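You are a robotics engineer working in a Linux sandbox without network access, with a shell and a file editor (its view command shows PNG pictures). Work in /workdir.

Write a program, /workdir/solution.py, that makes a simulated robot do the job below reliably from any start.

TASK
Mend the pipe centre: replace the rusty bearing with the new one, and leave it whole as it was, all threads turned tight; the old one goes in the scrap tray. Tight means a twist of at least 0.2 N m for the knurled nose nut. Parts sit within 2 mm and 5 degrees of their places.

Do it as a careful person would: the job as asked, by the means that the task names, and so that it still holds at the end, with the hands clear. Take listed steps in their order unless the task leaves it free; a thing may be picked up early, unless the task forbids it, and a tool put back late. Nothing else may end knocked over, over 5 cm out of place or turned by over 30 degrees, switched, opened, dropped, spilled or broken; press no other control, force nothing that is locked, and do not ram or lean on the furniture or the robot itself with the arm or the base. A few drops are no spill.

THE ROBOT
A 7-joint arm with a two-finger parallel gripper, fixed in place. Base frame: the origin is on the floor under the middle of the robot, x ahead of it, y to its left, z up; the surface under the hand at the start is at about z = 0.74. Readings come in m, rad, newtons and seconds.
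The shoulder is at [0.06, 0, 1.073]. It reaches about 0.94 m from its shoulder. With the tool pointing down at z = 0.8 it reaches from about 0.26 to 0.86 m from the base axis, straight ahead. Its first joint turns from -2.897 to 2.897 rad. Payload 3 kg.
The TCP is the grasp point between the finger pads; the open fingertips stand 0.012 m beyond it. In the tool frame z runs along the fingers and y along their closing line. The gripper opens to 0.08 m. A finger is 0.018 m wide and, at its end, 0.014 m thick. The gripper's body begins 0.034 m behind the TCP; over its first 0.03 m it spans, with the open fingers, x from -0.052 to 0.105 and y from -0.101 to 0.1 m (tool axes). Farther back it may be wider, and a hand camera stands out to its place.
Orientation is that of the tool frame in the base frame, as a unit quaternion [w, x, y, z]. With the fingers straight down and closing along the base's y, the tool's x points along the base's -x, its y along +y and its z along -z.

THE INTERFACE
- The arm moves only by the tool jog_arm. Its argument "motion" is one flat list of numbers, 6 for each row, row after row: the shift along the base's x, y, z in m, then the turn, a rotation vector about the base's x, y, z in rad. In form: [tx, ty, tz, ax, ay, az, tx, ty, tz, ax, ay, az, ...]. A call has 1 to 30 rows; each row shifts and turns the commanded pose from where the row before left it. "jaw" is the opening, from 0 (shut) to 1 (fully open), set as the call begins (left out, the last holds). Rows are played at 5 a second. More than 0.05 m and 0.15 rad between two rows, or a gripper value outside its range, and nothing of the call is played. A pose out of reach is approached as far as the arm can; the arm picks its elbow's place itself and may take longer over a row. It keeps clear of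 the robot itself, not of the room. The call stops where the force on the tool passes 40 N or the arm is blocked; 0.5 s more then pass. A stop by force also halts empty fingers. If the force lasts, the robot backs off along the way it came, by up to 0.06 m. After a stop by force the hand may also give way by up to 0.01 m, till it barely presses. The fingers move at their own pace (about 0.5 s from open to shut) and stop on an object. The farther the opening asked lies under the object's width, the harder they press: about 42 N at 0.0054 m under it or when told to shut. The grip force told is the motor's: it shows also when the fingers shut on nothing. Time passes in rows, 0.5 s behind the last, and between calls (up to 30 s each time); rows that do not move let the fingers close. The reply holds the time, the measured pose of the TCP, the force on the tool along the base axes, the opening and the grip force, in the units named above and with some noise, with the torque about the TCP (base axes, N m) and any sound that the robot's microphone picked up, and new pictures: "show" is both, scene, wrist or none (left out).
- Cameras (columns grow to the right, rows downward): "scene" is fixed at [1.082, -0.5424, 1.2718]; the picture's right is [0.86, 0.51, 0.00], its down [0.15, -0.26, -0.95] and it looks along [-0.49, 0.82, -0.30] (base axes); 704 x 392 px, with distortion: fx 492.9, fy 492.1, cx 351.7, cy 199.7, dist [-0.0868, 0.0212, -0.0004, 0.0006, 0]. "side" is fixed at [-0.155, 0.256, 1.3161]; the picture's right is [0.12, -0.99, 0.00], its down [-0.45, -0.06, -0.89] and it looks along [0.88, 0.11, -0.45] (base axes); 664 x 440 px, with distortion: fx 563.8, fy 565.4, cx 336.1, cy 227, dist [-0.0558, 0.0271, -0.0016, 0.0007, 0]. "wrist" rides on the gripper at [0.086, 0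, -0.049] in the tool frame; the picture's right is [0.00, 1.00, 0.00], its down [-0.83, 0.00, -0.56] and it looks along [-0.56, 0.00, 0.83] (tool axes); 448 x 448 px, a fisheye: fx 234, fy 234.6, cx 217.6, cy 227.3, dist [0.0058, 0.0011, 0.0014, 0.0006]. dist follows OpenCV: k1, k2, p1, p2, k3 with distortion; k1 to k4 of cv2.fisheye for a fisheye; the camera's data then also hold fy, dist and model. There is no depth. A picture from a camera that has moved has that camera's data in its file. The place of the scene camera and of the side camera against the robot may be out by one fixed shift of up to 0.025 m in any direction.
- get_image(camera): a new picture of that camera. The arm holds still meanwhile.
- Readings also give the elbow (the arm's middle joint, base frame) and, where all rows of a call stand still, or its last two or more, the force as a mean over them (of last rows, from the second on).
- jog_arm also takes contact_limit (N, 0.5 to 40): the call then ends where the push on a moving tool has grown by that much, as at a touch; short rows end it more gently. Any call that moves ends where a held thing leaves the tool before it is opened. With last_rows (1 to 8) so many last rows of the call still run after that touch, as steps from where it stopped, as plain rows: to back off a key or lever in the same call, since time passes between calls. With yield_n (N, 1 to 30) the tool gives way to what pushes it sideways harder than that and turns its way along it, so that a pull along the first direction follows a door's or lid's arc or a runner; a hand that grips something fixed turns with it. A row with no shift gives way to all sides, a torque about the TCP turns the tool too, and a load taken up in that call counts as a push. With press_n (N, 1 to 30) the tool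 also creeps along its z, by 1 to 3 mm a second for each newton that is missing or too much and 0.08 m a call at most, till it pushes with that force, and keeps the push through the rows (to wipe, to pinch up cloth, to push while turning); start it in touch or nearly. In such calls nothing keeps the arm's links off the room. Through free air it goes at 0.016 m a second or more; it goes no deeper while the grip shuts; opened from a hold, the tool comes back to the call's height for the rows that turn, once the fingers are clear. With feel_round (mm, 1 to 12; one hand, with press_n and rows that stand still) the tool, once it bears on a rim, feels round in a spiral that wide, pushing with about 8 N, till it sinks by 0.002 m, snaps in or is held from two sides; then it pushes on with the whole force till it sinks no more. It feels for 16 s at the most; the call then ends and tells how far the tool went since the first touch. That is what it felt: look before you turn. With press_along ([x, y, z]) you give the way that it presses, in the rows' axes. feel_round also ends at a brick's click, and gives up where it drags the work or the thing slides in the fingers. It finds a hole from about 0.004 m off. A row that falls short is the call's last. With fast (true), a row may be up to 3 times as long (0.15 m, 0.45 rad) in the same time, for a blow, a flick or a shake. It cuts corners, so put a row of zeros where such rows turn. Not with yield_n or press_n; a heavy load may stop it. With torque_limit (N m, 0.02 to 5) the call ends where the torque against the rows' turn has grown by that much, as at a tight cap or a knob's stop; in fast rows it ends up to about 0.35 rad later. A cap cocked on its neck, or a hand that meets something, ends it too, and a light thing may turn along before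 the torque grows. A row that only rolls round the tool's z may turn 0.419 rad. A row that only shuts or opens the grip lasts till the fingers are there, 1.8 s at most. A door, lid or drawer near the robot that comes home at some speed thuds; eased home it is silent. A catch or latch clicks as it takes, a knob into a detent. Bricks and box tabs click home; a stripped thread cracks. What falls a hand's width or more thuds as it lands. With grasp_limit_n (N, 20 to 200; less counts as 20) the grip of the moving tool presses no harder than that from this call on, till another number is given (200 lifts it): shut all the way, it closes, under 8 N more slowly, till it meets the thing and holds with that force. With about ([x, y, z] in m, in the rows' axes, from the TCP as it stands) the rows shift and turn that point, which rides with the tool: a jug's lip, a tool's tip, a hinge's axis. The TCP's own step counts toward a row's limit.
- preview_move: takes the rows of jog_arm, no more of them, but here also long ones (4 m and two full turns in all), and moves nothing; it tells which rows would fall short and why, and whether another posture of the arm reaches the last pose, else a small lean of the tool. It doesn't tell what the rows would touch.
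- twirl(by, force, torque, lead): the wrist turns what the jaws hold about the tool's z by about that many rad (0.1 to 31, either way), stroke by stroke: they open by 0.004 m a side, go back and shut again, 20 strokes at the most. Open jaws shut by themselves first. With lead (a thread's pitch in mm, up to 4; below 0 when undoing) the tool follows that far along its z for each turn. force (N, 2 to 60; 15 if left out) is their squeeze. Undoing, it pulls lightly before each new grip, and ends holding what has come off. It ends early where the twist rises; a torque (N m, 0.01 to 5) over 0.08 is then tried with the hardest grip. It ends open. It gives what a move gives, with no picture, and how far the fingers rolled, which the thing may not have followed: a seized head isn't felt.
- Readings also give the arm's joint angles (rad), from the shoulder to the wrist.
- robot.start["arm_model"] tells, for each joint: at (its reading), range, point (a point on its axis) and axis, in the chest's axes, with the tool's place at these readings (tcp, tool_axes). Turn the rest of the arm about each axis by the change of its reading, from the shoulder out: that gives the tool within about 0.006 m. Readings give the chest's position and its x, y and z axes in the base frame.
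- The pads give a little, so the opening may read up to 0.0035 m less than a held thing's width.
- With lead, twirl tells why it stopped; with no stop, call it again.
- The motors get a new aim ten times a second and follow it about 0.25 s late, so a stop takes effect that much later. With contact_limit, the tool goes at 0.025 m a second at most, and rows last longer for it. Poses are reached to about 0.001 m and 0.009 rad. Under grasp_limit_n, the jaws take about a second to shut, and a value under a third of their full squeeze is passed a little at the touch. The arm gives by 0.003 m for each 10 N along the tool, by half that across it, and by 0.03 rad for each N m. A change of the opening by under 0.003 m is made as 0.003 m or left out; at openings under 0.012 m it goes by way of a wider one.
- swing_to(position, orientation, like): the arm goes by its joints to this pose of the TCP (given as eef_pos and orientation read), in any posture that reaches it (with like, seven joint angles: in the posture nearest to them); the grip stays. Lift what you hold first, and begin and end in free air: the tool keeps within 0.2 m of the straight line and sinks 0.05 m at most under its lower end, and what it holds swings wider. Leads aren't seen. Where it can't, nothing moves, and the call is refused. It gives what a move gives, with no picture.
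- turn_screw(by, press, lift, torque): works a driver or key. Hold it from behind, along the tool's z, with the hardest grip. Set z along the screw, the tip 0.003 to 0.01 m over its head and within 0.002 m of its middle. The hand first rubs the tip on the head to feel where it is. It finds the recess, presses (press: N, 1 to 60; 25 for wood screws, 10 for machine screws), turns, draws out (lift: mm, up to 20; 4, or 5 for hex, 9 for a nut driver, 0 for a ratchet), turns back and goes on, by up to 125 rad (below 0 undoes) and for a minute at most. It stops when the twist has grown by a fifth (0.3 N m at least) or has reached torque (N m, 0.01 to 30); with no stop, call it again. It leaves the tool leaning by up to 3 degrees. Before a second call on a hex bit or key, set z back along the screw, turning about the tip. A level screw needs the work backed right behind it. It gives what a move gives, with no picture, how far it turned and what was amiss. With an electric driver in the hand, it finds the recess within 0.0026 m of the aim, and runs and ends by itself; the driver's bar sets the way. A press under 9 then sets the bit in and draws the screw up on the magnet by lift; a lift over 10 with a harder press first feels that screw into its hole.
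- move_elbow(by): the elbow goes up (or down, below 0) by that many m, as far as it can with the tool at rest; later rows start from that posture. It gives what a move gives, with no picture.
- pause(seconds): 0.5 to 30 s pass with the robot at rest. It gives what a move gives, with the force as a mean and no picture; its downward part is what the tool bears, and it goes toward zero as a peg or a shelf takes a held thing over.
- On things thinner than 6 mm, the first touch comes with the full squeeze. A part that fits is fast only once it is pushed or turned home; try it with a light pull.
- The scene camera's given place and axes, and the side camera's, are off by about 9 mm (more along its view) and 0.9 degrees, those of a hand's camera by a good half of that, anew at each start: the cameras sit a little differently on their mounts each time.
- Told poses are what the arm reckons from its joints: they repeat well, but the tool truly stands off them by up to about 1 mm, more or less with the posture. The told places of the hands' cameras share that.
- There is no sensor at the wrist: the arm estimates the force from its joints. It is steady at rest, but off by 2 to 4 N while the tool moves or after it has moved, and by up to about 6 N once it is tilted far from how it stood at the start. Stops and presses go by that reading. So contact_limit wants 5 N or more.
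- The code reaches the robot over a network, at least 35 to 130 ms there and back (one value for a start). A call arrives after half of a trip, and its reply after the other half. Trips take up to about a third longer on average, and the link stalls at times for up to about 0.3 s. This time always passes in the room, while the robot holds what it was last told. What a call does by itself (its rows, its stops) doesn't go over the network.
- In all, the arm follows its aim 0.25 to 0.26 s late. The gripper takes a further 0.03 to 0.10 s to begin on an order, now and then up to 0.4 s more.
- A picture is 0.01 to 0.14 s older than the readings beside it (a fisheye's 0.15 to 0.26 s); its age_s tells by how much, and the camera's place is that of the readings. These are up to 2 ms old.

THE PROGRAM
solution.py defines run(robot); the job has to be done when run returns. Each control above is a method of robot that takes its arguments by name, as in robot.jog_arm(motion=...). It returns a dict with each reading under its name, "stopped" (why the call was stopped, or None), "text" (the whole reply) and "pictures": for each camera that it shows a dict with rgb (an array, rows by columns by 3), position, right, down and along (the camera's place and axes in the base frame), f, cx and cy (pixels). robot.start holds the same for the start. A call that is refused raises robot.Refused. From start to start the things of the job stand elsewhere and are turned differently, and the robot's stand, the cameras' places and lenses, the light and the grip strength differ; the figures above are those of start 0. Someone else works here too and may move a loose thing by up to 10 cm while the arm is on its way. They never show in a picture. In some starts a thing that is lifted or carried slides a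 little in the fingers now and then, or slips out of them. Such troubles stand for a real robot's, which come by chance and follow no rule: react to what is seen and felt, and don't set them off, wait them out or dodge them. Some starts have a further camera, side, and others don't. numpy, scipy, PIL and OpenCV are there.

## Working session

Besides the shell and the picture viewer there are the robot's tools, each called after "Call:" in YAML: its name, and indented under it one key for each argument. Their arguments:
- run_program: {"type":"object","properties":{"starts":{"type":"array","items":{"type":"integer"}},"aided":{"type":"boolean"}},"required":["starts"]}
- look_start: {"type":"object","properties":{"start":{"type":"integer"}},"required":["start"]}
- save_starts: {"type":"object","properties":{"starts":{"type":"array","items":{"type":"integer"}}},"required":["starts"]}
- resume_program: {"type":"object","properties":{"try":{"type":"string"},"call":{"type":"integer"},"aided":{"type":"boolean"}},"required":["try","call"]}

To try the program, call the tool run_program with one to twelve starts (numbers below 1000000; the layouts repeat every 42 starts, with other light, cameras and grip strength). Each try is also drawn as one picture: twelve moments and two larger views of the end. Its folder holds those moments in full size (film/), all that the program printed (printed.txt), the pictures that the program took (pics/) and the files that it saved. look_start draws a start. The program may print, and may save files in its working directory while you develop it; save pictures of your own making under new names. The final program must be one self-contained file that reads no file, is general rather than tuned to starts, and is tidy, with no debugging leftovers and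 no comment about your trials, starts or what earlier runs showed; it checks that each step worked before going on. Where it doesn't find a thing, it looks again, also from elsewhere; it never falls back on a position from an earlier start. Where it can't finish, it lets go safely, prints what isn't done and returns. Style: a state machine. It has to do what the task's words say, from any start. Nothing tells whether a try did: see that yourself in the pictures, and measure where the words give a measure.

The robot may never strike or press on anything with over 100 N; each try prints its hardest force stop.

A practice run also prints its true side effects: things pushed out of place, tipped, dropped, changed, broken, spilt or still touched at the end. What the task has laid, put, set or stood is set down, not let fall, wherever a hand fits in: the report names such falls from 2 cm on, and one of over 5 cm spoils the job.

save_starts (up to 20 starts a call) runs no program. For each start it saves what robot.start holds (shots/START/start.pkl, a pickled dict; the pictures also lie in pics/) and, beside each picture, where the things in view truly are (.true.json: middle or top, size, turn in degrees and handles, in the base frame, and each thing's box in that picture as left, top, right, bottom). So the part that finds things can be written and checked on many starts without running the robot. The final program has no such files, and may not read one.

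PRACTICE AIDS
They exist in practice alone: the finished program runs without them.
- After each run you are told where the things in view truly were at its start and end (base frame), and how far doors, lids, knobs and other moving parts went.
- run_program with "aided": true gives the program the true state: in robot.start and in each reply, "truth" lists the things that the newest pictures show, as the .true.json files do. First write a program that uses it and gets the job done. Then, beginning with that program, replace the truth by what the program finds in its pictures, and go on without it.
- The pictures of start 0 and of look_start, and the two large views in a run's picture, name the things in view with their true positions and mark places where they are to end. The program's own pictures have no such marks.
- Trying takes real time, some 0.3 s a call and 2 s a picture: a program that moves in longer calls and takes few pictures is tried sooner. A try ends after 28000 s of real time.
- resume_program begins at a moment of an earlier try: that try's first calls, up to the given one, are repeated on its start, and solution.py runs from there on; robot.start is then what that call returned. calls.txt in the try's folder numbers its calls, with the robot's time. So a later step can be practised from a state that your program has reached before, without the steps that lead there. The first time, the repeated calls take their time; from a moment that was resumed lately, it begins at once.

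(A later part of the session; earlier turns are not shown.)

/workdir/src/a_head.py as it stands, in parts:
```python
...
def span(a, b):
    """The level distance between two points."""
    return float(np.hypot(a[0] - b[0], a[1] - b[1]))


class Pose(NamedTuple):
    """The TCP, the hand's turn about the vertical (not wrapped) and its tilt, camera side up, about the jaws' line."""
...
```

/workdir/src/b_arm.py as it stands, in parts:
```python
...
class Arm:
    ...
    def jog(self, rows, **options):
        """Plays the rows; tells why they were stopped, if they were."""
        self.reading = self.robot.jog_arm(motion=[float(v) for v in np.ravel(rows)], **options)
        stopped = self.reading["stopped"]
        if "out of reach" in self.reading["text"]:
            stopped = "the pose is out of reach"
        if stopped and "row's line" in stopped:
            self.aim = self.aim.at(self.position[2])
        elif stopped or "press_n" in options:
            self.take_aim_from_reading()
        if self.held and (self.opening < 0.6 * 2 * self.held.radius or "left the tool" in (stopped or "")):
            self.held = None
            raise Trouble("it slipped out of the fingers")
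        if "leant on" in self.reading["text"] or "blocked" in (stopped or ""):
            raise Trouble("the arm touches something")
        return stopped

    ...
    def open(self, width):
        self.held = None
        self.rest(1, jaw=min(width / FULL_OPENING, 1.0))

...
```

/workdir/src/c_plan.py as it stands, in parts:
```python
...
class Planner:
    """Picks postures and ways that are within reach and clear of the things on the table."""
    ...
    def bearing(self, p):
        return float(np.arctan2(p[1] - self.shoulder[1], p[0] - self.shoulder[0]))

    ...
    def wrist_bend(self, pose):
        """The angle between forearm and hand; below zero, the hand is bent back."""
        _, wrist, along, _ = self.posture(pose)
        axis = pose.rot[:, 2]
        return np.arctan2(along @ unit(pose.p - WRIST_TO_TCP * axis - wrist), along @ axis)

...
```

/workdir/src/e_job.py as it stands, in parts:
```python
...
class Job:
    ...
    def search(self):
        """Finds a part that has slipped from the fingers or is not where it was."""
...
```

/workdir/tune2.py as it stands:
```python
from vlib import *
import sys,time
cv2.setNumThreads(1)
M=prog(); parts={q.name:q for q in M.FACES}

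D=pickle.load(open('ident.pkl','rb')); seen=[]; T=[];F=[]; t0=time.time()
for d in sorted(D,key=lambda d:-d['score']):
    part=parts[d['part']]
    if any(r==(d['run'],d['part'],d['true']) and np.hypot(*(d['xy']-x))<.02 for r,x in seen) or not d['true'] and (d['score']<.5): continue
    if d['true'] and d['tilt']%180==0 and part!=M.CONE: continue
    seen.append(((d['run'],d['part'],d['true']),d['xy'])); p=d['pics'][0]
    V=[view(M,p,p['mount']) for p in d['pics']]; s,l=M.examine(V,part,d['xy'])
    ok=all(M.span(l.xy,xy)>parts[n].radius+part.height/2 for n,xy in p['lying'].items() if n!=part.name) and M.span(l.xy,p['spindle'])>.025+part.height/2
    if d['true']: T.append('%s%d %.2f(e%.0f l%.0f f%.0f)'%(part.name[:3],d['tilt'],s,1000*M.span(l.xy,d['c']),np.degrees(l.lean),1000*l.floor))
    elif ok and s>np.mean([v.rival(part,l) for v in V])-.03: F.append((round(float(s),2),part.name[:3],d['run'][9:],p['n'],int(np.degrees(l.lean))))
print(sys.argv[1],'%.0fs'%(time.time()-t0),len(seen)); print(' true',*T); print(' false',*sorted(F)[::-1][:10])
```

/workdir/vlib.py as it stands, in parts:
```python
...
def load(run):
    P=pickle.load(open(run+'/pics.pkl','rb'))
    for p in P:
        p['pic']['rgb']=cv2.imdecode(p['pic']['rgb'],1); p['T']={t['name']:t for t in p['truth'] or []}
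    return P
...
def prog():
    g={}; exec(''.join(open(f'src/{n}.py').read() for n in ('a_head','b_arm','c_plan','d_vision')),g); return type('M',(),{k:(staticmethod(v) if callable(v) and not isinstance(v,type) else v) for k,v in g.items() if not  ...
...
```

```bash
cd /workdir
cat > t5.py <<'E'
from vlib import *
import re
M=prog(); s=pickle.load(open(sorted(glob.glob('shots/*/start.pkl'))[0],'rb')); pl=M.Planner(s)
for f in sorted(glob.glob('runs/019*/log.txt'))+sorted(glob.glob('runs/01[78]*/log.txt')):
    low=9
    for l in open(f):
        m=re.match(r'(\d+) t\d+ (\S+) n\d+ p(\S+) e\S+ y(\S+)\(\S+ t(\S+) .* el(\S+)',l)
        if not m: continue
        p=M.Pose(np.array(eval(m[3])),float(m[4]),float(m[5])); b=pl.wrist_bend(p)
        if 'out of reach' in l: print(f[5:17],m[2],'rel yaw %.2f tilt %.2f r %.2f z %.2f bend %.2f el %s'%(p.yaw-pl.bearing(p.p),p.tilt,M.span(p.p,pl.shoulder),p.p[2],b,m[6]),re.search(r'\(row \d+: (.{24})',l)[1])
        elif b<low: low=b; w=(m[2],round(p.yaw-pl.bearing(p.p),2),round(p.tilt,2),m[6])
    if low<.3: print('   ',f[5:17],'lowest ok %.2f'%low,w)
E
python3 t5.py | cut -c1-150 | head -40
```

```text
019_start101 fetch2.descend[cone] rel yaw 3.14 tilt 0.78 r 0.62 z 0.83 bend -0.57 el +0.01 joint 6 at its end (1 is
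019_start101 fetch2.descend.lower[cone] rel yaw 3.14 tilt 0.78 r 0.62 z 0.83 bend -0.58 el +0.01 joint 6 at its end (1 is
    019_start101 lowest ok -0.77 ('fetch2.descend.lower[small]', 2.35, 0.79, '+0.10')
019_start84/ search.identify.look_at.travel[small] rel yaw 1.92 tilt 0.00 r 0.28 z 0.93 bend 0.68 el +0.16 the arm would meet the r
019_start84/ search.identify.look_at.travel[small] rel yaw 1.92 tilt 0.00 r 0.28 z 0.92 bend 0.67 el +0.16 the arm would meet the r
019_start84/ search.identify.look_at.travel[small] rel yaw 1.91 tilt -0.00 r 0.28 z 0.92 bend 0.67 el +0.16 the arm would meet the r
019_start84/ search.identify.look_at.travel[small] rel yaw 1.91 tilt -0.00 r 0.28 z 0.92 bend 0.67 el +0.16 the arm would meet the r
019_start84/ search.identify.look_at.travel[small] rel yaw 1.91 tilt -0.00 r 0.28 z 0.92 bend 0.67 el +0.16 the arm would meet the r
019_start84/ search.identify.look_at.travel[small] rel yaw 1.91 tilt -0.00 r 0.28 z 0.92 bend 0.67 el +0.16 the arm would meet the r
019_start84/ search.identify.look_at.travel[small] rel yaw 1.91 tilt -0.00 r 0.28 z 0.89 bend 0.51 el +0.18 the arm would meet the r
019_start84/ search.identify.look_at.travel[small] rel yaw 1.91 tilt -0.00 r 0.28 z 0.89 bend 0.49 el +0.17 the arm would meet the r
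019_start84/ search.identify.look_at.travel[small] rel yaw 1.91 tilt -0.00 r 0.28 z 0.89 bend 0.49 el +0.17 the arm would meet the r
019_start84/ search.identify.look_at.travel[small] rel yaw 1.53 tilt -0.00 r 0.27 z 0.88 bend 0.46 el +0.19 the arm would meet the r
019_start84/ search.look_at.travel[small] rel yaw 1.53 tilt 0.00 r 0.27 z 0.88 bend 0.45 el +0.19 the arm would meet the r
019_start84/ search.look_at.travel[small] rel yaw 1.53 tilt -0.00 r 0.27 z 0.88 bend 0.45 el +0.19 the arm would meet the r
019_start84/ search.look_at.travel[small] rel yaw 1.53 tilt -0.00 r 0.27 z 0.88 bend 0.45 el +0.19 the arm would meet the r
019_start84/ search.identify.look_at.travel[cone] rel yaw 0.06 tilt -0.00 r 0.28 z 0.88 bend 0.43 el +0.15 the arm would meet the r
019_start84/ search.identify.look_at.travel[cone] rel yaw 0.08 tilt -0.00 r 0.28 z 0.88 bend 0.43 el +0.15 the arm would meet the r
019_start84/ fetch_awkward.travel[cone] rel yaw 0.26 tilt 0.16 r 0.28 z 0.87 bend 0.62 el +0.13 the arm would meet the r
019_start84/ search.look_at.travel[cone] rel yaw 0.30 tilt 0.68 r 0.29 z 0.92 bend 1.32 el -0.13 the arm would meet the r
019_start84/ search.identify.look_at.travel[cone] rel yaw 0.98 tilt 0.01 r 0.28 z 0.88 bend 0.44 el -0.15 the arm would meet the r
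019_start84/ search.identify.look_at.travel[cone] rel yaw 0.98 tilt 0.01 r 0.28 z 0.88 bend 0.44 el -0.15 the arm would meet the r
    019_start84/ lowest ok -0.88 ('fetch2.descend.lower[small]', 3.14, 0.79, '-0.21')
019_start89/ search.identify.look_at.travel[new] rel yaw 1.38 tilt -0.00 r 0.26 z 0.92 bend 0.71 el -0.24 the arm would meet the r
019_start89/ search.identify.look_at.travel[new] rel yaw 1.38 tilt -0.00 r 0.26 z 0.92 bend 0.71 el -0.24 the arm would meet the r
019_start89/ search.identify.look_at.travel[new] rel yaw 1.37 tilt -0.00 r 0.26 z 0.92 bend 0.71 el -0.24 the arm would meet the r
019_start89/ search.identify.look_at.travel[new] rel yaw 1.37 tilt -0.00 r 0.26 z 0.92 bend 0.71 el -0.24 the arm would meet the r
019_start89/ back_off[new] rel yaw 1.05 tilt -0.00 r 0.26 z 0.92 bend 0.71 el -0.24 the arm would meet the r
019_start89/ search.look_at.travel[new] rel yaw 0.81 tilt -0.01 r 0.53 z 0.94 bend 0.73 el -0.25 joint 1 at its end (1 is
019_start89/ search.identify.look_at.travel[new] rel yaw 0.80 tilt -0.01 r 0.53 z 0.94 bend 0.73 el -0.25 joint 1 at its end (1 is
019_start89/ search.identify.look_at.travel[new] rel yaw 0.80 tilt -0.01 r 0.53 z 0.94 bend 0.72 el -0.26 joint 1 at its end (1 is
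019_start89/ search.identify.look_at.travel[new] rel yaw 0.81 tilt -0.01 r 0.53 z 0.94 bend 0.73 el -0.26 joint 1 at its end (1 is
019_start89/ search.identify.look_at.travel[new] rel yaw 0.81 tilt -0.01 r 0.53 z 0.94 bend 0.72 el -0.26 joint 1 at its end (1 is
019_start89/ fetch_awkward.travel[new] rel yaw 0.82 tilt -0.01 r 0.53 z 0.94 bend 0.72 el -0.26 joint 1 at its end (1 is
019_start89/ fetch_awkward.travel[new] rel yaw 0.82 tilt -0.01 r 0.53 z 0.93 bend 0.71 el -0.27 joint 1 at its end (1 is
019_start89/ fetch_awkward[new] rel yaw 0.83 tilt -0.01 r 0.53 z 0.93 bend 0.71 el -0.27 joint 1 at its end (1 is
019_start89/ fetch_awkward.descend.lower[new] rel yaw 0.82 tilt -0.01 r 0.53 z 0.93 bend 0.69 el -0.27 joint 1 at its end (1 is
019_start89/ search.identify.look_at.travel[new] rel yaw 0.30 tilt -0.01 r 0.53 z 0.89 bend 0.61 el -0.29 joint 1 at its end (1 is
019_start89/ search.identify.look_at.travel[new] rel yaw 0.32 tilt -0.01 r 0.53 z 0.88 bend 0.59 el -0.29 joint 1 at its end (1 is
019_start89/ search.identify.look_at.travel[small] rel yaw 1.62 tilt 0.00 r 0.27 z 0.92 bend 0.70 el -0.24 the arm would meet the r
```

```bash
cd /workdir && wc -l src/*.py && cat build.sh && cat src/a_head.py src/b_arm.py
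```

```text
  125 src/a_head.py
  147 src/b_arm.py
  156 src/c_plan.py
  365 src/d_vision.py
   60 src/dev.py
  726 src/e_job.py
 1579 total
#!/bin/bash
# build.sh final | dev | truth [hook.py]
cd /workdir
cat src/a_head.py src/b_arm.py src/c_plan.py $(ls src/d_*.py 2>/dev/null) src/e_job.py > solution.py
if [ "$1" != final ]; then
  cat src/dev.py >> solution.py
  [ "$1" = truth ] && echo "USE_TRUTH=True" >> solution.py || echo "USE_TRUTH=False" >> solution.py
  [ -n "$2" ] && cat $2 >> solution.py
fi
python3 -c "import ast;ast.parse(open('solution.py').read())" && wc -l solution.py
"""Mend the pipe centre: swap its rusty bearing for the new one.

A state machine takes the nut, collar, cone, small bearing and spacer off the spindle and parks them on the table,
puts the rusty bearing in the scrap tray, builds the centre up again round the new bearing and tightens the nut.
Things are found with the wrist camera; the spindle's axis and the seat of each part are checked by touch.
"""
from collections import Counter
from typing import NamedTuple

import cv2
import numpy as np
from scipy.optimize import least_squares
from scipy.spatial import cKDTree
from scipy.spatial.transform import Rotation

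# ---------------------------------------------------------------- the work (metres, newtons, radians)

TABLE = 0.74
SPINDLE_TIP = 0.1005          # over the table
PITCH = 0.00125
THREAD = 0.0075               # the nut's travel from loose to home
PLATE_SIZE = (0.100, 0.076, 0.014)
TRAY_SIZE = (0.130, 0.100, 0.025)
TRAY_FLOOR = 0.004
LEAFLET_SIZE = (0.420, 0.193, 0.265)
LEAFLET_RIDGE = 0.045         # how far its top edge stands behind its middle


class Part(NamedTuple):
    name: str
    radius: float
    height: float
    seat: float               # its foot over the table, when it is home on the spindle
    rim: float                # its foot over the table, when it meets the last edge on its way there
    hold: float               # the TCP over its foot, when it is gripped
    push: float               # the force that seats it

    @property
    def edges(self):
        """The circles round its outside, from the foot up, as radius and height over its middle."""
        foot, top = (self.radius, -self.height / 2), (self.radius, self.height / 2)
        return np.array([foot, (self.radius, 0.0023), (0.0185, top[1])] if self == CONE else [foot, top])

    def resting(self, lean):
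        """How high its middle is over its lowest point, when its axis leans so far."""
        return (self.edges @ (abs(np.sin(lean)), -np.cos(lean))).max()

    def level(self, lean):
        """The height at which it is drawn: that of its top, when it is upright."""
        return self.resting(lean) + self.height / 2


NUT = Part("nose nut", 0.013, 0.012, 0.092, 0.1020, 0.0142, 5)
COLLAR = Part("collar", 0.014, 0.008, 0.084, 0.1005, 0.0138, 10)
CONE = Part("cone", 0.029, 0.041, 0.042, 0.0560, 0.0265, 20)
SMALL = Part("small bearing", 0.016, 0.010, 0.068, 0.0835, 0.0142, 33)
SPACER = Part("spacer", 0.013, 0.012, 0.056, 0.0675, 0.0142, 10)
RUSTY = Part("rusty bearing", 0.020, 0.012, 0.044, 0.0675, 0.0142, 33)
NEW = Part("new bearing", 0.020, 0.012, 0.044, 0.0675, 0.0160, 33)
BUILD = (NEW, SPACER, SMALL, CONE, COLLAR, NUT)

# ---------------------------------------------------------------- the robot

FINGERTIP = 0.0123            # beyond the TCP
PALM = 0.034                  # behind the TCP
FULL_OPENING = 0.08
GIVE = 0.00042                # of the arm, for each newton
TWIST_GIVE = 0.03             # of the arm, for each N m
UPPER_ARM, FOREARM, WRIST_OFFSET, WRIST_TO_TCP = 0.3266, 0.3928, 0.088, 0.207
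FOREARM_CRANK = 0.212         # between the forearm's axis and the line from elbow to wrist
ROLL_RANGE = (-3.2, 1.5)      # of the last joint, as far as the elbow stays up
LEAST_BEND = -0.3             # of the wrist, well short of the joint's end
UP = np.array([0.0, 0.0, 1.0])
DOWN = np.diag([-1.0, 1.0, -1.0])
RIM = Rotation.from_rotvec(np.outer(np.arange(16) * np.pi / 8, UP)).apply([1.0, 0.0, 0.0])    # a level unit circle


def heading(angle):
    return np.array([np.cos(angle), np.sin(angle)])


def unit(vectors):
    return vectors / np.linalg.norm(vectors, axis=-1, keepdims=True)


def turn(axis, angle):
    return Rotation.from_euler(axis, angle).as_matrix()


def point(xy, z):
    return np.array([xy[0], xy[1], z], float)


def span(a, b):
    """The level distance between two points."""
    return float(np.hypot(a[0] - b[0], a[1] - b[1]))


class Pose(NamedTuple):
    """The TCP, the hand's turn about the vertical (not wrapped) and its tilt, camera side up, about the jaws' line."""
    p: np.ndarray
    yaw: float
    tilt: float = 0.0

    @property
    def rot(self):
        return turn("z", self.yaw) @ DOWN @ turn("y", self.tilt)

    def at(self, z):
        return self._replace(p=point(self.p, z))

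    def raised(self, dz):
        return self.at(self.p[2] + dz)

    def turned(self, angle):
        return self._replace(yaw=self.yaw + angle)

    def towards(self, other, share):
        return Pose(*(a + share * (b - a) for a, b in zip(self, other)))


class Trouble(Exception):
    """A step did not work; the state machine decides what to try next."""


# ---------------------------------------------------------------- moving the arm


class Arm:
    """Turns poses into rows for jog_arm and keeps track of the commanded pose, the aim."""

    def __init__(self, robot):
        self.robot = robot
        self.reading = robot.start
        self.held = None
        self.take_aim_from_reading()

    @property
    def position(self):
        return np.array(self.reading["eef_pos"], float)

    @property
    def rot(self):
        return Rotation.from_quat(np.roll(self.reading["orientation"], -1)).as_matrix()

    @property
    def pose(self):
        p, rot = self.position, self.rot
        yaw = np.arctan2(-rot[0, 1], rot[1, 1])
        roughly = np.arctan2(p[1], p[0]) - self.reading["joint angles"][6]
        return Pose(p, yaw + 2 * np.pi * np.round((roughly - yaw) / (2 * np.pi)), np.arcsin(rot[2, 0]))

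    @property
    def force(self):
        return np.array(self.reading.get("mean force", self.reading["ft_force"]), float)

    @property
    def twist(self):
        """The twist on the upright hand: the mean of the arm's estimate and of what its lag behind the aim tells."""
        return (self.reading["wrist_torque"][2] + (self.pose.yaw - self.aim.yaw) / TWIST_GIVE) / 2

    @property
    def opening(self):
        return self.reading["width"]

    def take_aim_from_reading(self):
        self.aim, self.aim_rot = self.pose, self.rot

    def jog(self, rows, **options):
        """Plays the rows; tells why they were stopped, if they were."""
        self.reading = self.robot.jog_arm(motion=[float(v) for v in np.ravel(rows)], **options)
        stopped = self.reading["stopped"]
        if "out of reach" in self.reading["text"]:
            stopped = "the pose is out of reach"
        if stopped and "row's line" in stopped:
            self.aim = self.aim.at(self.position[2])
        elif stopped or "press_n" in options:
            self.take_aim_from_reading()
        if self.held and (self.opening < 0.6 * 2 * self.held.radius or "left the tool" in (stopped or "")):
            self.held = None
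            raise Trouble("it slipped out of the fingers")
        if "leant on" in self.reading["text"] or "blocked" in (stopped or ""):
            raise Trouble("the arm touches something")
        return stopped

    def move(self, goal, pace=0.04, swing=0.13, settle=0, **options):
        """Goes straight to the goal, by at most pace and swing for each row, then stands still for settle rows."""
        start = self.aim
        slack = Rotation.from_matrix(self.aim_rot @ start.rot.T).as_rotvec()
        angle = np.hypot(goal.yaw - start.yaw, goal.tilt - start.tilt) + np.linalg.norm(slack)
        count = int(np.ceil(max(np.linalg.norm(goal.p - start.p) / pace, angle / swing, 1)))
        shares = list(np.arange(1, count + 1) / count) + [1.0] * settle
        for first in range(0, len(shares), 30):
            rows = []
            for share in shares[first:first + 30]:
                pose = start.towards(goal, share)
                rot = Rotation.from_rotvec(slack * (1 - share)).as_matrix() @ pose.rot
                rows.append([*(pose.p - self.aim.p), *Rotation.from_matrix(rot @ self.aim_rot.T).as_rotvec()])
                self.aim, self.aim_rot = pose, rot
            stopped = self.jog(np.round(rows, 7), **options)
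            if stopped:
                return stopped
        return None

    def go(self, goal, **options):
        """A move through free air."""
        stopped = self.move(goal, **options)
        if stopped:
            raise Trouble(f"a move was stopped: {stopped}")

    def roll(self, angle, rise=0.0, swing=0.4):
        """Turns the upright hand about its own axis."""
        count = int(abs(angle) / swing) + 1
        row = np.array([0, 0, rise, 0, 0, angle]) / count
        self.aim, self.aim_rot = self.aim.turned(angle).raised(rise), turn("z", angle) @ self.aim_rot
        if self.jog([row] * count):
            raise Trouble("a turn of the hand was stopped")

    def rest(self, rows=2, **options):
        return self.jog(np.zeros((rows, 6)), **options)

    def trim(self, share=0.7):
        """In free air: takes the following error into the aim, so that the next move makes up for it."""
        lean = Rotation.from_matrix(self.rot @ self.aim_rot.T).as_rotvec()
        self.aim = self.aim._replace(p=self.aim.p + share * (self.position - self.aim.p))
        self.aim_rot = Rotation.from_rotvec(share * lean).as_matrix() @ self.aim_rot

    def open(self, width):
        self.held = None
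        self.rest(1, jaw=min(width / FULL_OPENING, 1.0))

    def grip(self, part):
        """Shuts the jaws and checks by their opening that they hold the part."""
        for _ in range(2):
            self.rest(1, jaw=0.0)
        if not -0.004 < self.opening - 2 * part.radius < 0.0015:
            raise Trouble(f"the jaws shut to {1000 * self.opening:.0f} mm, which is not the {part.name}")
        self.held = part

    def lower(self, z, limit=8, pace=0.003):
        """Goes down gently to z or till something is in the way; tells how far above z it ended."""
        for _ in range(4):
            before = self.position[2]
            stopped = self.move(self.aim.at(z), pace=pace, contact_limit=limit)
            if not stopped or self.position[2] > before - 0.001:
                break
            pace = 0.0015
        return self.position[2] - z

    def press(self, force, floor=-np.inf):
        """Pushes down step by step, shedding side loads, till it sinks no more under the force or is at the floor."""
        firm = 0
        for _ in range(40):
            z = self.position[2]
            step = np.clip((force - self.force[2]) * GIVE, 0.0, 0.004)
            aside = np.clip(self.force[:2] * GIVE / 2, -0.001, 0.001) if self.force[2] > 4 else np.zeros(2)
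            self.move(self.aim._replace(p=self.aim.p + [*aside, -step]), settle=2)
            firm = firm + 1 if self.force[2] > force - 2.5 and z - self.position[2] < 0.0003 else 0
            if firm == 2 or self.position[2] < floor:
                break
        return self.position[2]

    def relax(self):
        """Brings the aim back to where the hand is, so that it pushes on nothing."""
        self.move(self.aim._replace(p=self.position))

    def look(self):
        """A wrist picture taken at rest."""
        self.rest(1, show="wrist")
        return self.reading["pictures"]["wrist"]
```

```bash
cd /workdir && cat src/c_plan.py
```

```text
# ---------------------------------------------------------------- keeping clear of things


class Place(NamedTuple):
    """Where a thing stands on the table."""
    xy: np.ndarray
    yaw: float

    def to_base(self, points):
        return points @ turn("z", self.yaw).T + point(self.xy, TABLE)

    def covers(self, xy, size):
        """Whether the point lies on the thing, which is of this length and width."""
        return (np.abs(turn("z", -self.yaw)[:2, :2] @ (xy - self.xy)) < np.array(size[:2]) / 2).all()


def lattice(*sides):
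    """Points that fill a box, given as (from, to, count) for each axis."""
    return np.stack(np.meshgrid(*(np.linspace(*side) for side in sides)), -1).reshape(-1, len(sides))


def outline(length, width, z, count=4):
    """Points along the sides of a level rectangle."""
    points = lattice((-length / 2, length / 2, count + 1), (-width / 2, width / 2, count), (z, z, 1))
    return points[(np.abs(points[:, :2]) > (length / 2 - 1e-6, width / 2 - 1e-6)).any(1)]


def disc(xy, radius, z):
    return np.vstack([RIM, RIM / 2, 0 * UP]) * radius + point(xy, z)


def leaflet_points():
    width, depth, height = LEAFLET_SIZE
    x, side, up = lattice((-width / 2, width / 2, 29), (-depth / 2, depth / 2, 2), (0, 1, 20)).T
    return np.c_[x, side + up * (LEAFLET_RIDGE - side), up * height]


def hand_boxes(opening, held):
    """The hand as boxes in the tool frame, each from one corner to the other; the fingers come first."""
    tips, roots = opening / 2 + 0.016, opening / 2 + 0.027
    load = held.radius if held else 0.0105
    return np.array([[(-load, -tips, -0.008), (load, tips, held.hold if held else FINGERTIP)],
                     [(-0.0105, -roots, -PALM), (0.0105, roots, -0.008)],
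                     [(-0.032, -0.103, -0.105), (0.032, 0.103, -PALM)],
                     [(0.03, -0.022, -0.095), (0.105, 0.022, -PALM)],
                     [(-0.052, -0.03, -0.1), (-0.03, 0.03, -0.045)]])


def distance_to_rod(points, a, b):
    share = np.clip((points - a) @ (b - a) / np.dot(b - a, b - a), 0, 1)
    return np.linalg.norm(points - a - share[:, None] * (b - a), axis=1).min()


class Planner:
    """Picks postures and ways that are within reach and clear of the things on the table."""
    AMPLE = 0.025

    def __init__(self, start):
        self.shoulder = np.array(start["chest position"]) + start["arm_model"]["point"][1]

    def bearing(self, p):
        return float(np.arctan2(p[1] - self.shoulder[1], p[0] - self.shoulder[0]))

    def polar(self, bearing, distance, z):
        return point(self.shoulder[:2] + distance * heading(bearing), z)

    def posture(self, pose):
        """With the elbow up: the elbow, the wrist, the direction of the forearm, and the reach to spare."""
        axis = pose.rot[:, 2]
        head = pose.p - WRIST_TO_TCP * axis
        along = outward = point(heading(self.bearing(head)), 0)
        for _ in range(3):
            across = unit(along - (along @ axis) * axis)
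            wrist = head - WRIST_OFFSET * across * np.sign(across @ outward)
            out, rise = span(wrist, self.shoulder), wrist[2] - self.shoulder[2]
            far = np.hypot(out, rise)
            bend = np.arccos(np.clip((FOREARM ** 2 + far ** 2 - UPPER_ARM ** 2) / (2 * FOREARM * far), -1, 1))
            chord, along = (point(np.cos(slope) * heading(self.bearing(wrist)), np.sin(slope))
                            for slope in np.arctan2(rise, out) - bend - np.array([0, FOREARM_CRANK]))
        return wrist - FOREARM * chord, wrist, along, UPPER_ARM + FOREARM - far

    def spare(self, pose):
        return self.posture(pose)[-1]

    def wrist_bend(self, pose):
        """The angle between forearm and hand; below zero, the hand is bent back."""
        _, wrist, along, _ = self.posture(pose)
        axis = pose.rot[:, 2]
        return np.arctan2(along @ unit(pose.p - WRIST_TO_TCP * axis - wrist), along @ axis)

    def clearance(self, pose, obstacles, opening, held=None):
        """The least gap between the robot and the obstacles or the table, counted up to AMPLE."""
        elbow, wrist, along, spare = self.posture(pose)
        if spare < 0.003 or self.wrist_bend(pose) < LEAST_BEND:
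            return min(spare, 0.0) - 0.05
        rot, boxes = pose.rot, hand_boxes(opening, held)
        middles, halves = boxes.mean(1), (boxes[:, 1] - boxes[:, 0]) / 2
        lowest = pose.p[2] + middles[2:] @ rot[2] - halves[2:] @ np.abs(rot[2])
        local = (obstacles - pose.p) @ rot
        outside = np.abs(local[np.linalg.norm(local, axis=1) < 0.2] - middles[:, None]) - halves[:, None]
        gaps = np.linalg.norm(np.maximum(outside, 0), axis=2) + np.minimum(outside.max(2), 0)
        axis = rot[:, 2]
        hinge = unit(np.cross(along, axis))
        return min(self.AMPLE, gaps.min(initial=1.0), 2 * (lowest.min() - TABLE),
                   distance_to_rod(obstacles, pose.p - 0.14 * axis, pose.p - 0.22 * axis) - 0.07,
                   distance_to_rod(obstacles, wrist, pose.p - WRIST_TO_TCP * axis) - 0.06,
                   distance_to_rod(obstacles, wrist - 0.075 * hinge, wrist + 0.075 * hinge) - 0.058,
                   distance_to_rod(obstacles, wrist, wrist - 0.38 * along) - 0.06,
                   np.linalg.norm(obstacles - elbow, axis=1).min() - 0.135)

    def yaws(self, xy, step=np.pi / 12):
        """The turns that the hand can have over a place."""
        return self.bearing(xy) - np.arange(np.ceil(ROLL_RANGE[0] / step), ROLL_RANGE[1] / step) * step

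    def best(self, choices, obstacles, opening, yaw, held=None):
        """Of the choices, each a list of poses, the one that is clear, upright and near the given yaw; or None."""
        def merit(poses):
            gap = min(self.clearance(pose, obstacles, opening, held) for pose in poses)
            roll = self.bearing(poses[0].p) - poses[0].yaw
            strain = max(0.0, abs(roll - np.mean(ROLL_RANGE)) - 1.6) + 4 * max(0.0, 0.4 - self.wrist_bend(poses[0]))
            spare = min(self.spare(poses[0]), 0.01)
            worth = gap + spare - 0.012 * abs(poses[0].tilt) - 0.003 * strain - 0.001 * abs(poses[0].yaw - yaw)
            return worth if gap > 0.002 else -np.inf

        merits = [merit(poses) for poses in choices]
        return choices[int(np.argmax(merits))] if merits and max(merits) > -np.inf else None

    def within_reach(self, pose):
        """The pose, drawn towards the shoulder as far as needed."""
        while self.spare(pose) <= 0.003:
            pose = pose._replace(p=pose.p - 0.005 * point(heading(self.bearing(pose.p)), 0))
        return pose

    def way(self, start, goal, obstacles, opening, held):
        """Poses that lead to the goal: up, across and down, at the least height that is clear."""
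        def gap(poses):
            gaps = [self.AMPLE]
            for a, b in zip(poses, poses[1:]):
                count = int(np.linalg.norm(b.p - a.p) / 0.015 + abs(b.yaw - a.yaw) / 0.15) + 3
                gaps += [self.clearance(a.towards(b, s), obstacles, opening, held) for s in np.linspace(0, 1, count)]
            return min(gaps)

        enough = min(0.012, gap([start, start]) - 0.002, gap([goal, goal]) - 0.002)
        ways, top = [], max(start.p[2], goal.p[2])
        for z in [top] + [z for z in TABLE + np.array([0.16, 0.21, 0.27, 0.34, 0.41]) if z > top]:
            over_start, over_goal = self.within_reach(start.at(z)), self.within_reach(goal.at(z))
            middle = over_start.towards(over_goal, 0.5)
            inside = middle._replace(p=self.polar(self.bearing(middle.p), span(middle.p, self.shoulder) - 0.06, z))
            for between in ([], [self.within_reach(middle)], [self.within_reach(inside)]):
                poses = [start, over_start, *between, over_goal, goal]
                ways.append((gap(poses), poses[1:]))
                if ways[-1][0] >= enough:
                    return ways[-1][1]
        return max(ways, key=lambda way: way[0])[1]
```

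```bash
cd /workdir && cat src/d_vision.py
```

```text
# ---------------------------------------------------------------- seeing

# Colours as multiples of the table's. Each part's top face is a row of rings (outer radius, colour), from the outside
# in; the last is its bore.
BRASS, STEEL, RUST, BLACK = (1.15, 0.87, 0.35), (1.2, 1.2, 1.2), (0.88, 0.6, 0.46), (0.4, 0.4, 0.4)
FACES = {
    NUT: ((0.013, BRASS), (0.004, BRASS)),
    COLLAR: ((0.014, BLACK), (0.0042, BLACK)),
    CONE: ((0.0185, STEEL), (0.009, STEEL)),
    SMALL: ((0.016, STEEL), (0.0137, BLACK), (0.0088, STEEL), (0.006, STEEL)),
    SPACER: ((0.013, BRASS), (0.0087, BRASS)),
    RUSTY: ((0.02, RUST), (0.0175, (0.5, 0.44, 0.4)), (0.012, RUST), (0.0085, RUST)),
    NEW: ((0.02, STEEL), (0.0175, (0.45, 0.7, 1.2)), (0.0115, STEEL), (0.0085, STEEL)),
}
MOUTH = ((0.029, STEEL), (0.0205, STEEL))    # the cone from below


class Lie(NamedTuple):
    """How a part lies: its middle, its lowest point over the table, and how far and which way its axis leans."""
    xy: np.ndarray
    floor: float = 0.0
    lean: float = 0.0
    way: float = 0.0

    @property
    def rot(self):
        return turn("z", self.way) @ turn("y", self.lean)


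def ramp(values, low, high):
    return np.clip((values - low) / (high - low), 0, 1)


def vivid(colours):
    """Logarithmic colours with more weight on hue than on brightness."""
    return 2 * colours - colours.mean(-1, keepdims=True)


def draw(part, lie, camera, half, cell):
    """The part as the camera sees it, on a level square round the point over its middle at which it is drawn."""
    rot, pattern = lie.rot, np.ones((2 * half + 1, 2 * half + 1, 3), np.float32)

    def circle(radius, z):
        return (RIM * (radius - cell / 3) + z * UP) @ rot.T - part.height / 2 * UP

    def within(points):
        points = camera + (points - camera) * camera[2] / (camera[2] - points[:, 2:])
        corners = cv2.convexHull(np.int32(16 * (points[:, :2] / cell + half)))
        return cv2.fillConvexPoly(np.zeros(pattern.shape[:2], np.uint8), corners, 1, shift=4) > 0

    side = np.sign(camera @ rot[:, 2])
    face, upward, mouth = side * part.height / 2, side * rot[2, 2], part == CONE and side < 0
    *rings, (bore, metal) = MOUTH if mouth else FACES[part]
    edges = np.array([circle(*edge) for edge in part.edges])
    shadow = within(edges.reshape(-1, 3) * (1, 1, 0) - part.level(lie.lean) * UP)
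    pattern -= 0.4 * cv2.GaussianBlur(np.float32(shadow), (0, 0), 0.55 * part.radius / cell)[..., None]
    for lower, upper in zip(edges, edges[1:]):
        normals = unit(np.cross(lower - np.roll(lower, 1, axis=0), upper - lower))
        gleams = (normals @ unit(unit(camera) + UP / 2)) ** 8 * (metal == STEEL)
        for index in np.flatnonzero(normals @ camera > 0):
            facet = np.vstack([lower[[index - 1, index]], upper[[index - 1, index]]])
            pattern[within(facet)] = np.multiply(0.75 + 0.25 * normals[index, 2] + 0.6 * gleams[index], metal)
    for radius, colour in rings:
        pattern[within(circle(radius, face))] = np.multiply(0.75 + 0.25 * upward, colour)
    hole = within(circle(bore, face))
    pattern[hole] = np.multiply(0.52 if mouth else 0.6 - 0.3 * abs(upward), metal)
    pattern[hole & within(circle(0.009, 0.012) if mouth else circle(bore, -face))] = 0.2 if mouth else 0.3
    return pattern


class View:
    """A wrist picture in balanced, logarithmic colours; mount is the camera's error, a shift and a turn in its axes."""

    def __init__(self, picture, pose, opening, held, mount):
        self.picture, self.mount = picture, mount
        hidden = (picture["rgb"].max(2) < 12).astype(np.uint8)
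        hidden = cv2.morphologyEx(hidden, cv2.MORPH_OPEN, np.ones((15, 15)))
        bodies = [lattice((-0.011, 0.011, 3), (side * opening / 2, side * (opening / 2 + 0.026), 3),
                          (-PALM, FINGERTIP, 3)) for side in (-1, 1)]
        palm = self.project(pose.p + pose.rot @ (0.03, 0.1, -PALM))
        hidden[max(int(palm[1]), 0):] = 1
        if held:
            bodies += [np.vstack([disc((0, 0), held.radius, held.hold - z) for z in (0, held.height)])]
        for body in bodies:
            pixels = self.project(body @ pose.rot.T + pose.p).astype(np.int32)
            cv2.fillConvexPoly(hidden, cv2.convexHull(pixels), 1)
        self.usable = 1 - cv2.dilate(hidden, np.ones((15, 15))).astype(np.float32)
        self.colours = np.log(cv2.GaussianBlur(picture["rgb"].astype(np.float32), (0, 0), 0.6) + 6)
        shown = self.colours[self.usable > 0]
        pale = shown[shown.mean(1) >= np.median(shown.mean(1))]
        self.colours -= np.median(pale - pale.mean(1, keepdims=True), axis=0)
        self.plain = self.on_plain_ground(np.median(shown))

    def on_plain_ground(self, grey):
        """The colours with the green plate and the red tray painted grey, like the table."""
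        red, green, blue = cv2.split(self.colours)
        plate = cv2.dilate(ramp(green - np.maximum(red, blue), 0.03, 0.1), np.ones((3, 3)))[..., None]
        tray = cv2.dilate(ramp(red - np.maximum(green, blue), 0.6, 0.75), np.ones((3, 3)))[..., None]
        return self.colours + plate * (grey - 0.2 - self.colours) + tray * (red[..., None] + 0.1 - self.colours)

    def frame(self, mount=None):
        """The camera's place, and its axes as columns."""
        mount = self.mount if mount is None else mount
        axes = np.column_stack([self.picture[name] for name in ("right", "down", "along")])
        return self.picture["position"] + axes @ mount[:3], axes @ Rotation.from_rotvec(mount[3:]).as_matrix()

    def project(self, points, mount=None):
        lens, (position, axes) = self.picture, self.frame(mount)
        rays = (points - position) @ axes
        aside = np.hypot(rays[..., 0], rays[..., 1]) + 1e-9
        angle = np.arctan2(aside, rays[..., 2])
        angle = angle * np.polyval([*lens["dist"][::-1], 1], angle ** 2)
        return rays[..., :2] * (angle / aside)[..., None] * (lens["f"], lens["fy"]) + (lens["cx"], lens["cy"])

    def sample(self, image, points):
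        """The image's values where a table of points shows in it; zero outside."""
        pixels = self.project(points).astype(np.float32)
        return cv2.remap(image, pixels[..., 0], pixels[..., 1], cv2.INTER_LINEAR)

    def plan(self, centre, reach, cell, z, plain=False):
        """The level square round the centre, as from straight above: its points, their colours, and which are seen."""
        count = int(reach / cell)
        side = (-count * cell, count * cell, 2 * count + 1)
        points = lattice(side, side, (0, 0, 1)).reshape(side[2], side[2], 3) + point(centre, z)
        return points, self.sample(self.plain if plain else self.colours, points), self.sample(self.usable, points) > 0.99

    def table_colour(self, centre, reach):
        """The commonest colour round a place on the table, or None if too little of it is seen."""
        _, colours, seen = self.plan(centre, reach, 0.005, TABLE)
        return np.median(colours[seen], axis=0) if seen.mean() > 0.3 else None

    def tint(self, name):
        """For each pixel, from 0 to 1, how much it has the named colour."""
        red, green, blue = cv2.split(self.colours)
        return self.usable * {"red": ramp(red - np.maximum(green, blue), 0.35, 0.7),
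                              "green": ramp(green - red, 0.15, 0.35) * ramp(green - blue, 0.0, 0.1),
                              "brass": ramp(red - blue, 0.35, 0.7) * ramp(green - blue, 0.2, 0.45)}[name]

    def likeness(self, part, lie, reach, cell, radius=0.0, face_only=False):
        """How well the part fits, out to the radius, at each point round the place where it is thought to lie."""
        half = int((max(radius, part.radius) + 0.005) / cell)
        top = TABLE + lie.floor + part.level(lie.lean)
        points, colours, seen = self.plan(lie.xy, reach + half * cell, cell, top, plain=True)
        points = points[half:-half, half:-half]
        if not seen.any():
            return points, np.zeros(points.shape[:2])
        colours[~seen] = np.median(colours[seen], axis=0)
        camera = self.frame()[0] - point(lie.xy, top)
        pattern = draw(part, lie, 100 * UP if face_only else camera, half, cell)
        blur = 0.9 * np.linalg.norm(camera) / self.picture["f"]
        pattern = vivid(np.log(cv2.GaussianBlur(pattern, (0, 0), blur / cell)))
        weights = np.float32(np.hypot(*np.ogrid[-half:half + 1, -half:half + 1]) < half)[..., None]
        pattern = weights * (pattern - (weights * pattern).sum((0, 1)) / weights.sum())

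        def correlate(image, kernel):
            return cv2.matchTemplate(image, kernel, cv2.TM_CCORR)

        colours = vivid(colours - colours.mean((0, 1)))
        spread = sum(correlate(c * c, weights) - correlate(c, weights) ** 2 / weights.sum() for c in cv2.split(colours))
        energy = (pattern ** 2).sum()
        fit = correlate(colours, pattern) / np.sqrt(np.maximum(energy, spread / 2.5) * np.maximum(spread, 0.3 * energy))
        return points, fit * (correlate(np.float32(seen), weights) > 0.85 * weights.sum())

    def peaks(self, part, lie, reach, least, **options):
        """The points round the place where the part fits at least so well, with their scores."""
        points, fit = self.likeness(part, lie, reach + 0.012, 0.001, **options)
        peaks = (fit == cv2.dilate(fit, np.ones((15, 15)))) & (fit > least) & stands_out(fit)
        return list(zip(fit[peaks], points[peaks][:, :2]))

    def best_fit(self, part, lie, radius=0.0):
        """How well the part fits at best near the place where it is thought to lie, and where that is."""
        points, fit = self.likeness(part, lie, 0.005, 0.0005, radius)
        return fit.max(), points.reshape(-1, 3)[fit.argmax(), :2]

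    def rival(self, part, lie):
        """How well another part fits at best in the stead of this one."""
        camera, top = self.frame()[0], point(lie.xy, TABLE + lie.floor + part.level(lie.lean))
        ray = (top - camera)[:2] / (top - camera)[2]
        return max(self.best_fit(other, lie._replace(xy=lie.xy + ray * (other.level(lie.lean) - part.level(lie.lean))),
                                 part.radius)[0] for other in FACES if other != part)

    def find(self, part, centre, reach, floor, allowed, least):
        """The place of the part, upright and floor high at an allowed place within reach of the centre; or None."""
        peaks = self.peaks(part, Lie(centre, floor), reach, least - 0.25, face_only=True)
        fits = [self.best_fit(part, Lie(xy, floor)) for xy in likeliest(peaks, allowed)]
        return next((xy for score, xy in sorted(fits, key=score_of, reverse=True)
                     if score > least and score > self.rival(part, Lie(xy, floor)) - 0.03), None)

    def suspects(self, part, centre, allowed):
        """Allowed places round the centre where the part may be, however it lies."""
        tiles = lattice((-0.24, 0.24, 5), (-0.24, 0.24, 5)) + centre
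        peaks = [peak for xy in tiles for lean, way in leanings(part, (2.1 if part == CONE else np.pi / 2,))
                 for peak in self.peaks(part, Lie(xy, 0.0, lean, way), 0.06, 0.35)]
        return likeliest(peaks, allowed)


def stands_out(fit):
    """Where a map of fits, in millimetre cells, is well above what it is all round; along a mere edge it is not."""
    ring = np.uint8(np.abs(np.hypot(*np.ogrid[-12:13, -12:13]) - 11.5) < 0.7)
    return fit > cv2.dilate(fit, ring, borderValue=1.0) + 0.12


def score_of(find):
    return find[0]


def likeliest(peaks, allowed, most=6):
    """The points of the highest few peaks that are at allowed places and apart."""
    points = []
    for _, peak in sorted(peaks, key=score_of, reverse=True)[:300]:
        if len(points) < most and all(span(peak, other) > 0.012 for other in points) and allowed(peak):
            points.append(peak)
    return points


def leanings(part, leans):
    """Pairs of lean and way: upright, and each of the leans to all sides. A ring is the same either way up."""
    sides = [(lean, way) for lean in leans
             for way in np.arange(6 if lean == np.pi / 2 and part != CONE else 12) * np.pi / 6]
    return [(0.0, 0.0), *sides] + [(np.pi, 0.0)] * (part == CONE)


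def examine(views, part, xy):
    """How well the part fits near the place in all the views together, and how it then lies."""
    def tried(lie, reach):
        maps = [view.likeness(part, lie, reach + 0.012, 0.001) for view in views]
        fit = np.mean([fit for _, fit in maps], axis=0)
        fit *= stands_out(fit)
        return fit.max(), lie._replace(xy=maps[0][0].reshape(-1, 3)[fit.argmax(), :2])

    def refined(best):
        for step in (1.0, 1.0, 0.5, 0.5, 0.25, 0.25):
            for name, change in (("way", 0.26), ("lean", 0.2), ("floor", 0.005)):
                lies = [best[1]._replace(**{name: getattr(best[1], name) + side * step * change}) for side in (-1, 1)]
                best = max([best] + [tried(lie, 0.006) for lie in lies if lie.floor >= 0], key=score_of)
        return best

    leans = (0.5, 1.0, np.pi / 2) + (2.1,) * (part == CONE)
    rough = [tried(Lie(xy, floor, lean, way), 0.01 + part.radius) for floor in (0.0, PLATE_SIZE[2])[:len(views)]
             for lean, way in leanings(part, leans)]
    return max(map(refined, sorted(rough, key=score_of)[-len(views) - 1:]), key=score_of)


def locate(views, images, marks, centre, reach, cell, yaws):
    """Searches, coarse to fine, for the place where a thing's marks best agree with the views.

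    marks(margin) lists, for each of a view's images, points of the thing that should be lit in it and points round
    the thing that should not. Tells the place and, for each view, the agreement from 0 to 1.
    """
    def best(margin, centre, reach, cell, yaw):
        side = (-reach, reach, 2 * int(reach / cell) + 1)
        spots = lattice(side, side) + centre
        scores = np.zeros((len(views), len(spots)))
        for kind, (inside, outside) in enumerate(marks(margin)):
            points = Place((0, 0), yaw).to_base(np.vstack([inside, outside])) + np.insert(spots, 2, 0, axis=1)[:, None]
            for row, view in enumerate(views):
                lit = view.sample(images[row][kind], points)
                scores[row] += (lit[:, :len(inside)].mean(1) - lit[:, len(inside):].mean(1)) / len(images[row])
        totals = scores.sum(0)
        index = totals.argmax()
        alike = (totals >= totals[index] - 0.01) & (np.abs(spots - spots[index]).max(1) < 0.012)
        return Place(spots[alike].mean(0), yaw), scores[:, index]

    def agreement(fit):
        return fit[1].sum()

    def refined(fit):
        for margin, share in ((0.008, 1 / 3), (0.005, 1 / 9)):
            nearby = fit[0].yaw + share * (yaws[1] - yaws[0]) * np.arange(-3, 4)
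            fit = max((best(margin, fit[0].xy, 4.5 * share * cell, share * cell, yaw) for yaw in nearby), key=agreement)
        return fit

    rough = sorted((best(cell, centre, reach, cell, yaw) for yaw in yaws), key=agreement)
    return max(map(refined, rough[-6:]), key=agreement)


def find_plate(views, centre, reach, least_views):
    """The pipe centre: a green plate with a brass nut high over it."""
    def marks(margin):
        length, width, height = PLATE_SIZE
        beside_bolts = lattice((0.008 - length / 2, length / 2 - 0.008, 6), (0.008 - width / 2, width / 2 - 0.008, 2),
                               (height, height, 1))
        nut = NUT.seat + NUT.height / 2
        return [(beside_bolts, outline(length + 3 * margin, width + 3 * margin, height)),
                (disc((0, 0), 0.008, nut)[::4], disc((0, 0), 0.035, nut)[:16:2])]

    images = [(view.tint("green"), view.tint("brass")) for view in views]
    place, scores = locate(views, images, marks, centre, reach, min(0.013, reach / 4), np.arange(12) * np.pi / 12)
    return place if (scores > 0.35).sum() >= least_views else None


def find_tray(views, centre, reach):
    def marks(margin):
        length, width, height = TRAY_SIZE
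        return [(outline(length - 2 * margin, width - 2 * margin, height / 2),
                 outline(length + 2 * margin, width + 2 * margin, height / 2))]

    place, scores = locate(views, [(view.tint("red"),) for view in views], marks, centre, reach, 0.015,
                           np.arange(8) * np.pi / 8)
    return place if scores.max() > 0.5 else None


def find_leaflet(views, near):
    """The leaning leaflet, by the edges of its page, which is paler than the table."""
    def marks(margin):
        width, depth, height = LEAFLET_SIZE
        foot, slope = np.array([0, 0.003 - depth / 2, 0.003]), np.array([0, depth / 2 + LEAFLET_RIDGE, height])
        page = np.linalg.norm(slope)
        rims = []
        for inset in (margin, -margin):
            side = width / 2 - inset
            rim = [(x, inset) for x in np.linspace(-0.9 * side, 0.9 * side, 8)]
            rim += [(x, up) for x in (-side, side) for up in np.linspace(0.1 * page, 0.9 * page, 5)]
            rims.append(np.array([foot + (x, 0, 0) + slope * up / page for x, up in rim]))
        return [rims]

    def paper(view):
        table = view.table_colour(near, 0.16)
        pale = 0 * view.usable if table is None else view.usable * ramp((view.colours - table).mean(2), 0.12, 0.3)
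        return cv2.morphologyEx(pale, cv2.MORPH_CLOSE, np.ones((9, 9)))

    images = [(paper(view),) for view in views]
    place, scores = locate(views, images, marks, near, 0.5, 0.02, np.arange(48) * np.pi / 24)
    return place if scores.max() > 0.3 else None


def find_clutter(views, centre):
    """Places round the centre that do not show as bare table in two views."""
    votes = 0
    for view in views:
        table = view.table_colour(centre, 0.16)
        points, colours, seen = view.plan(centre, 0.5, 0.005, TABLE)
        if table is not None:
            change = cv2.blur(colours, (2, 2)) - table
            shade = change.mean(2)
            votes = votes + (seen & (-0.5 < shade) & (shade < 0.3) & (np.ptp(change, axis=2) < 0.12))
    covered = cv2.morphologyEx(np.uint8(np.broadcast_to(votes, seen.shape) < 2), cv2.MORPH_OPEN, np.ones((3, 3)))
    return points[::3, ::3, :2][covered[::3, ::3] > 0]


def is_bare(view, xy, radius):
    """Whether nothing shows on the table within the radius of the place."""
    points, colours, seen = view.plan(xy, radius, 0.002, TABLE)
    seen &= np.linalg.norm(points[..., :2] - xy, axis=2) < radius
    return not seen.any() or (np.abs(colours[seen] - np.median(colours[seen], axis=0)).max(1) > 0.4).mean() < 0.01


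def calibrate(views, guess):
    """From views of the nut with the hand turned about it: the spindle's place and the error of the camera's mount."""
    top = TABLE + NUT.seat + NUT.height
    sights = [(view, view.find(NUT, guess, 0.03, NUT.seat, lambda xy: True, 0.55)) for view in views]
    sights = [(view, view.project(point(xy, top))) for view, xy in sights if xy is not None]
    if len(sights) < 4:
        raise Trouble("the nut does not show from close by")

    def errors(x):
        misses = [view.project(point(x[:2], top), x[2:]) - pixel for view, pixel in sights]
        return np.r_[np.ravel(misses) / 0.7, x[2:5] / 0.004, x[5:] / 0.007]

    fit = least_squares(errors, np.r_[guess, np.zeros(6)], x_scale=0.001, loss="soft_l1")
    if np.abs(fit.fun[:-6]).max() > 6:
        raise Trouble("the views of the nut do not agree")
    return fit.x[:2], fit.x[2:]
```

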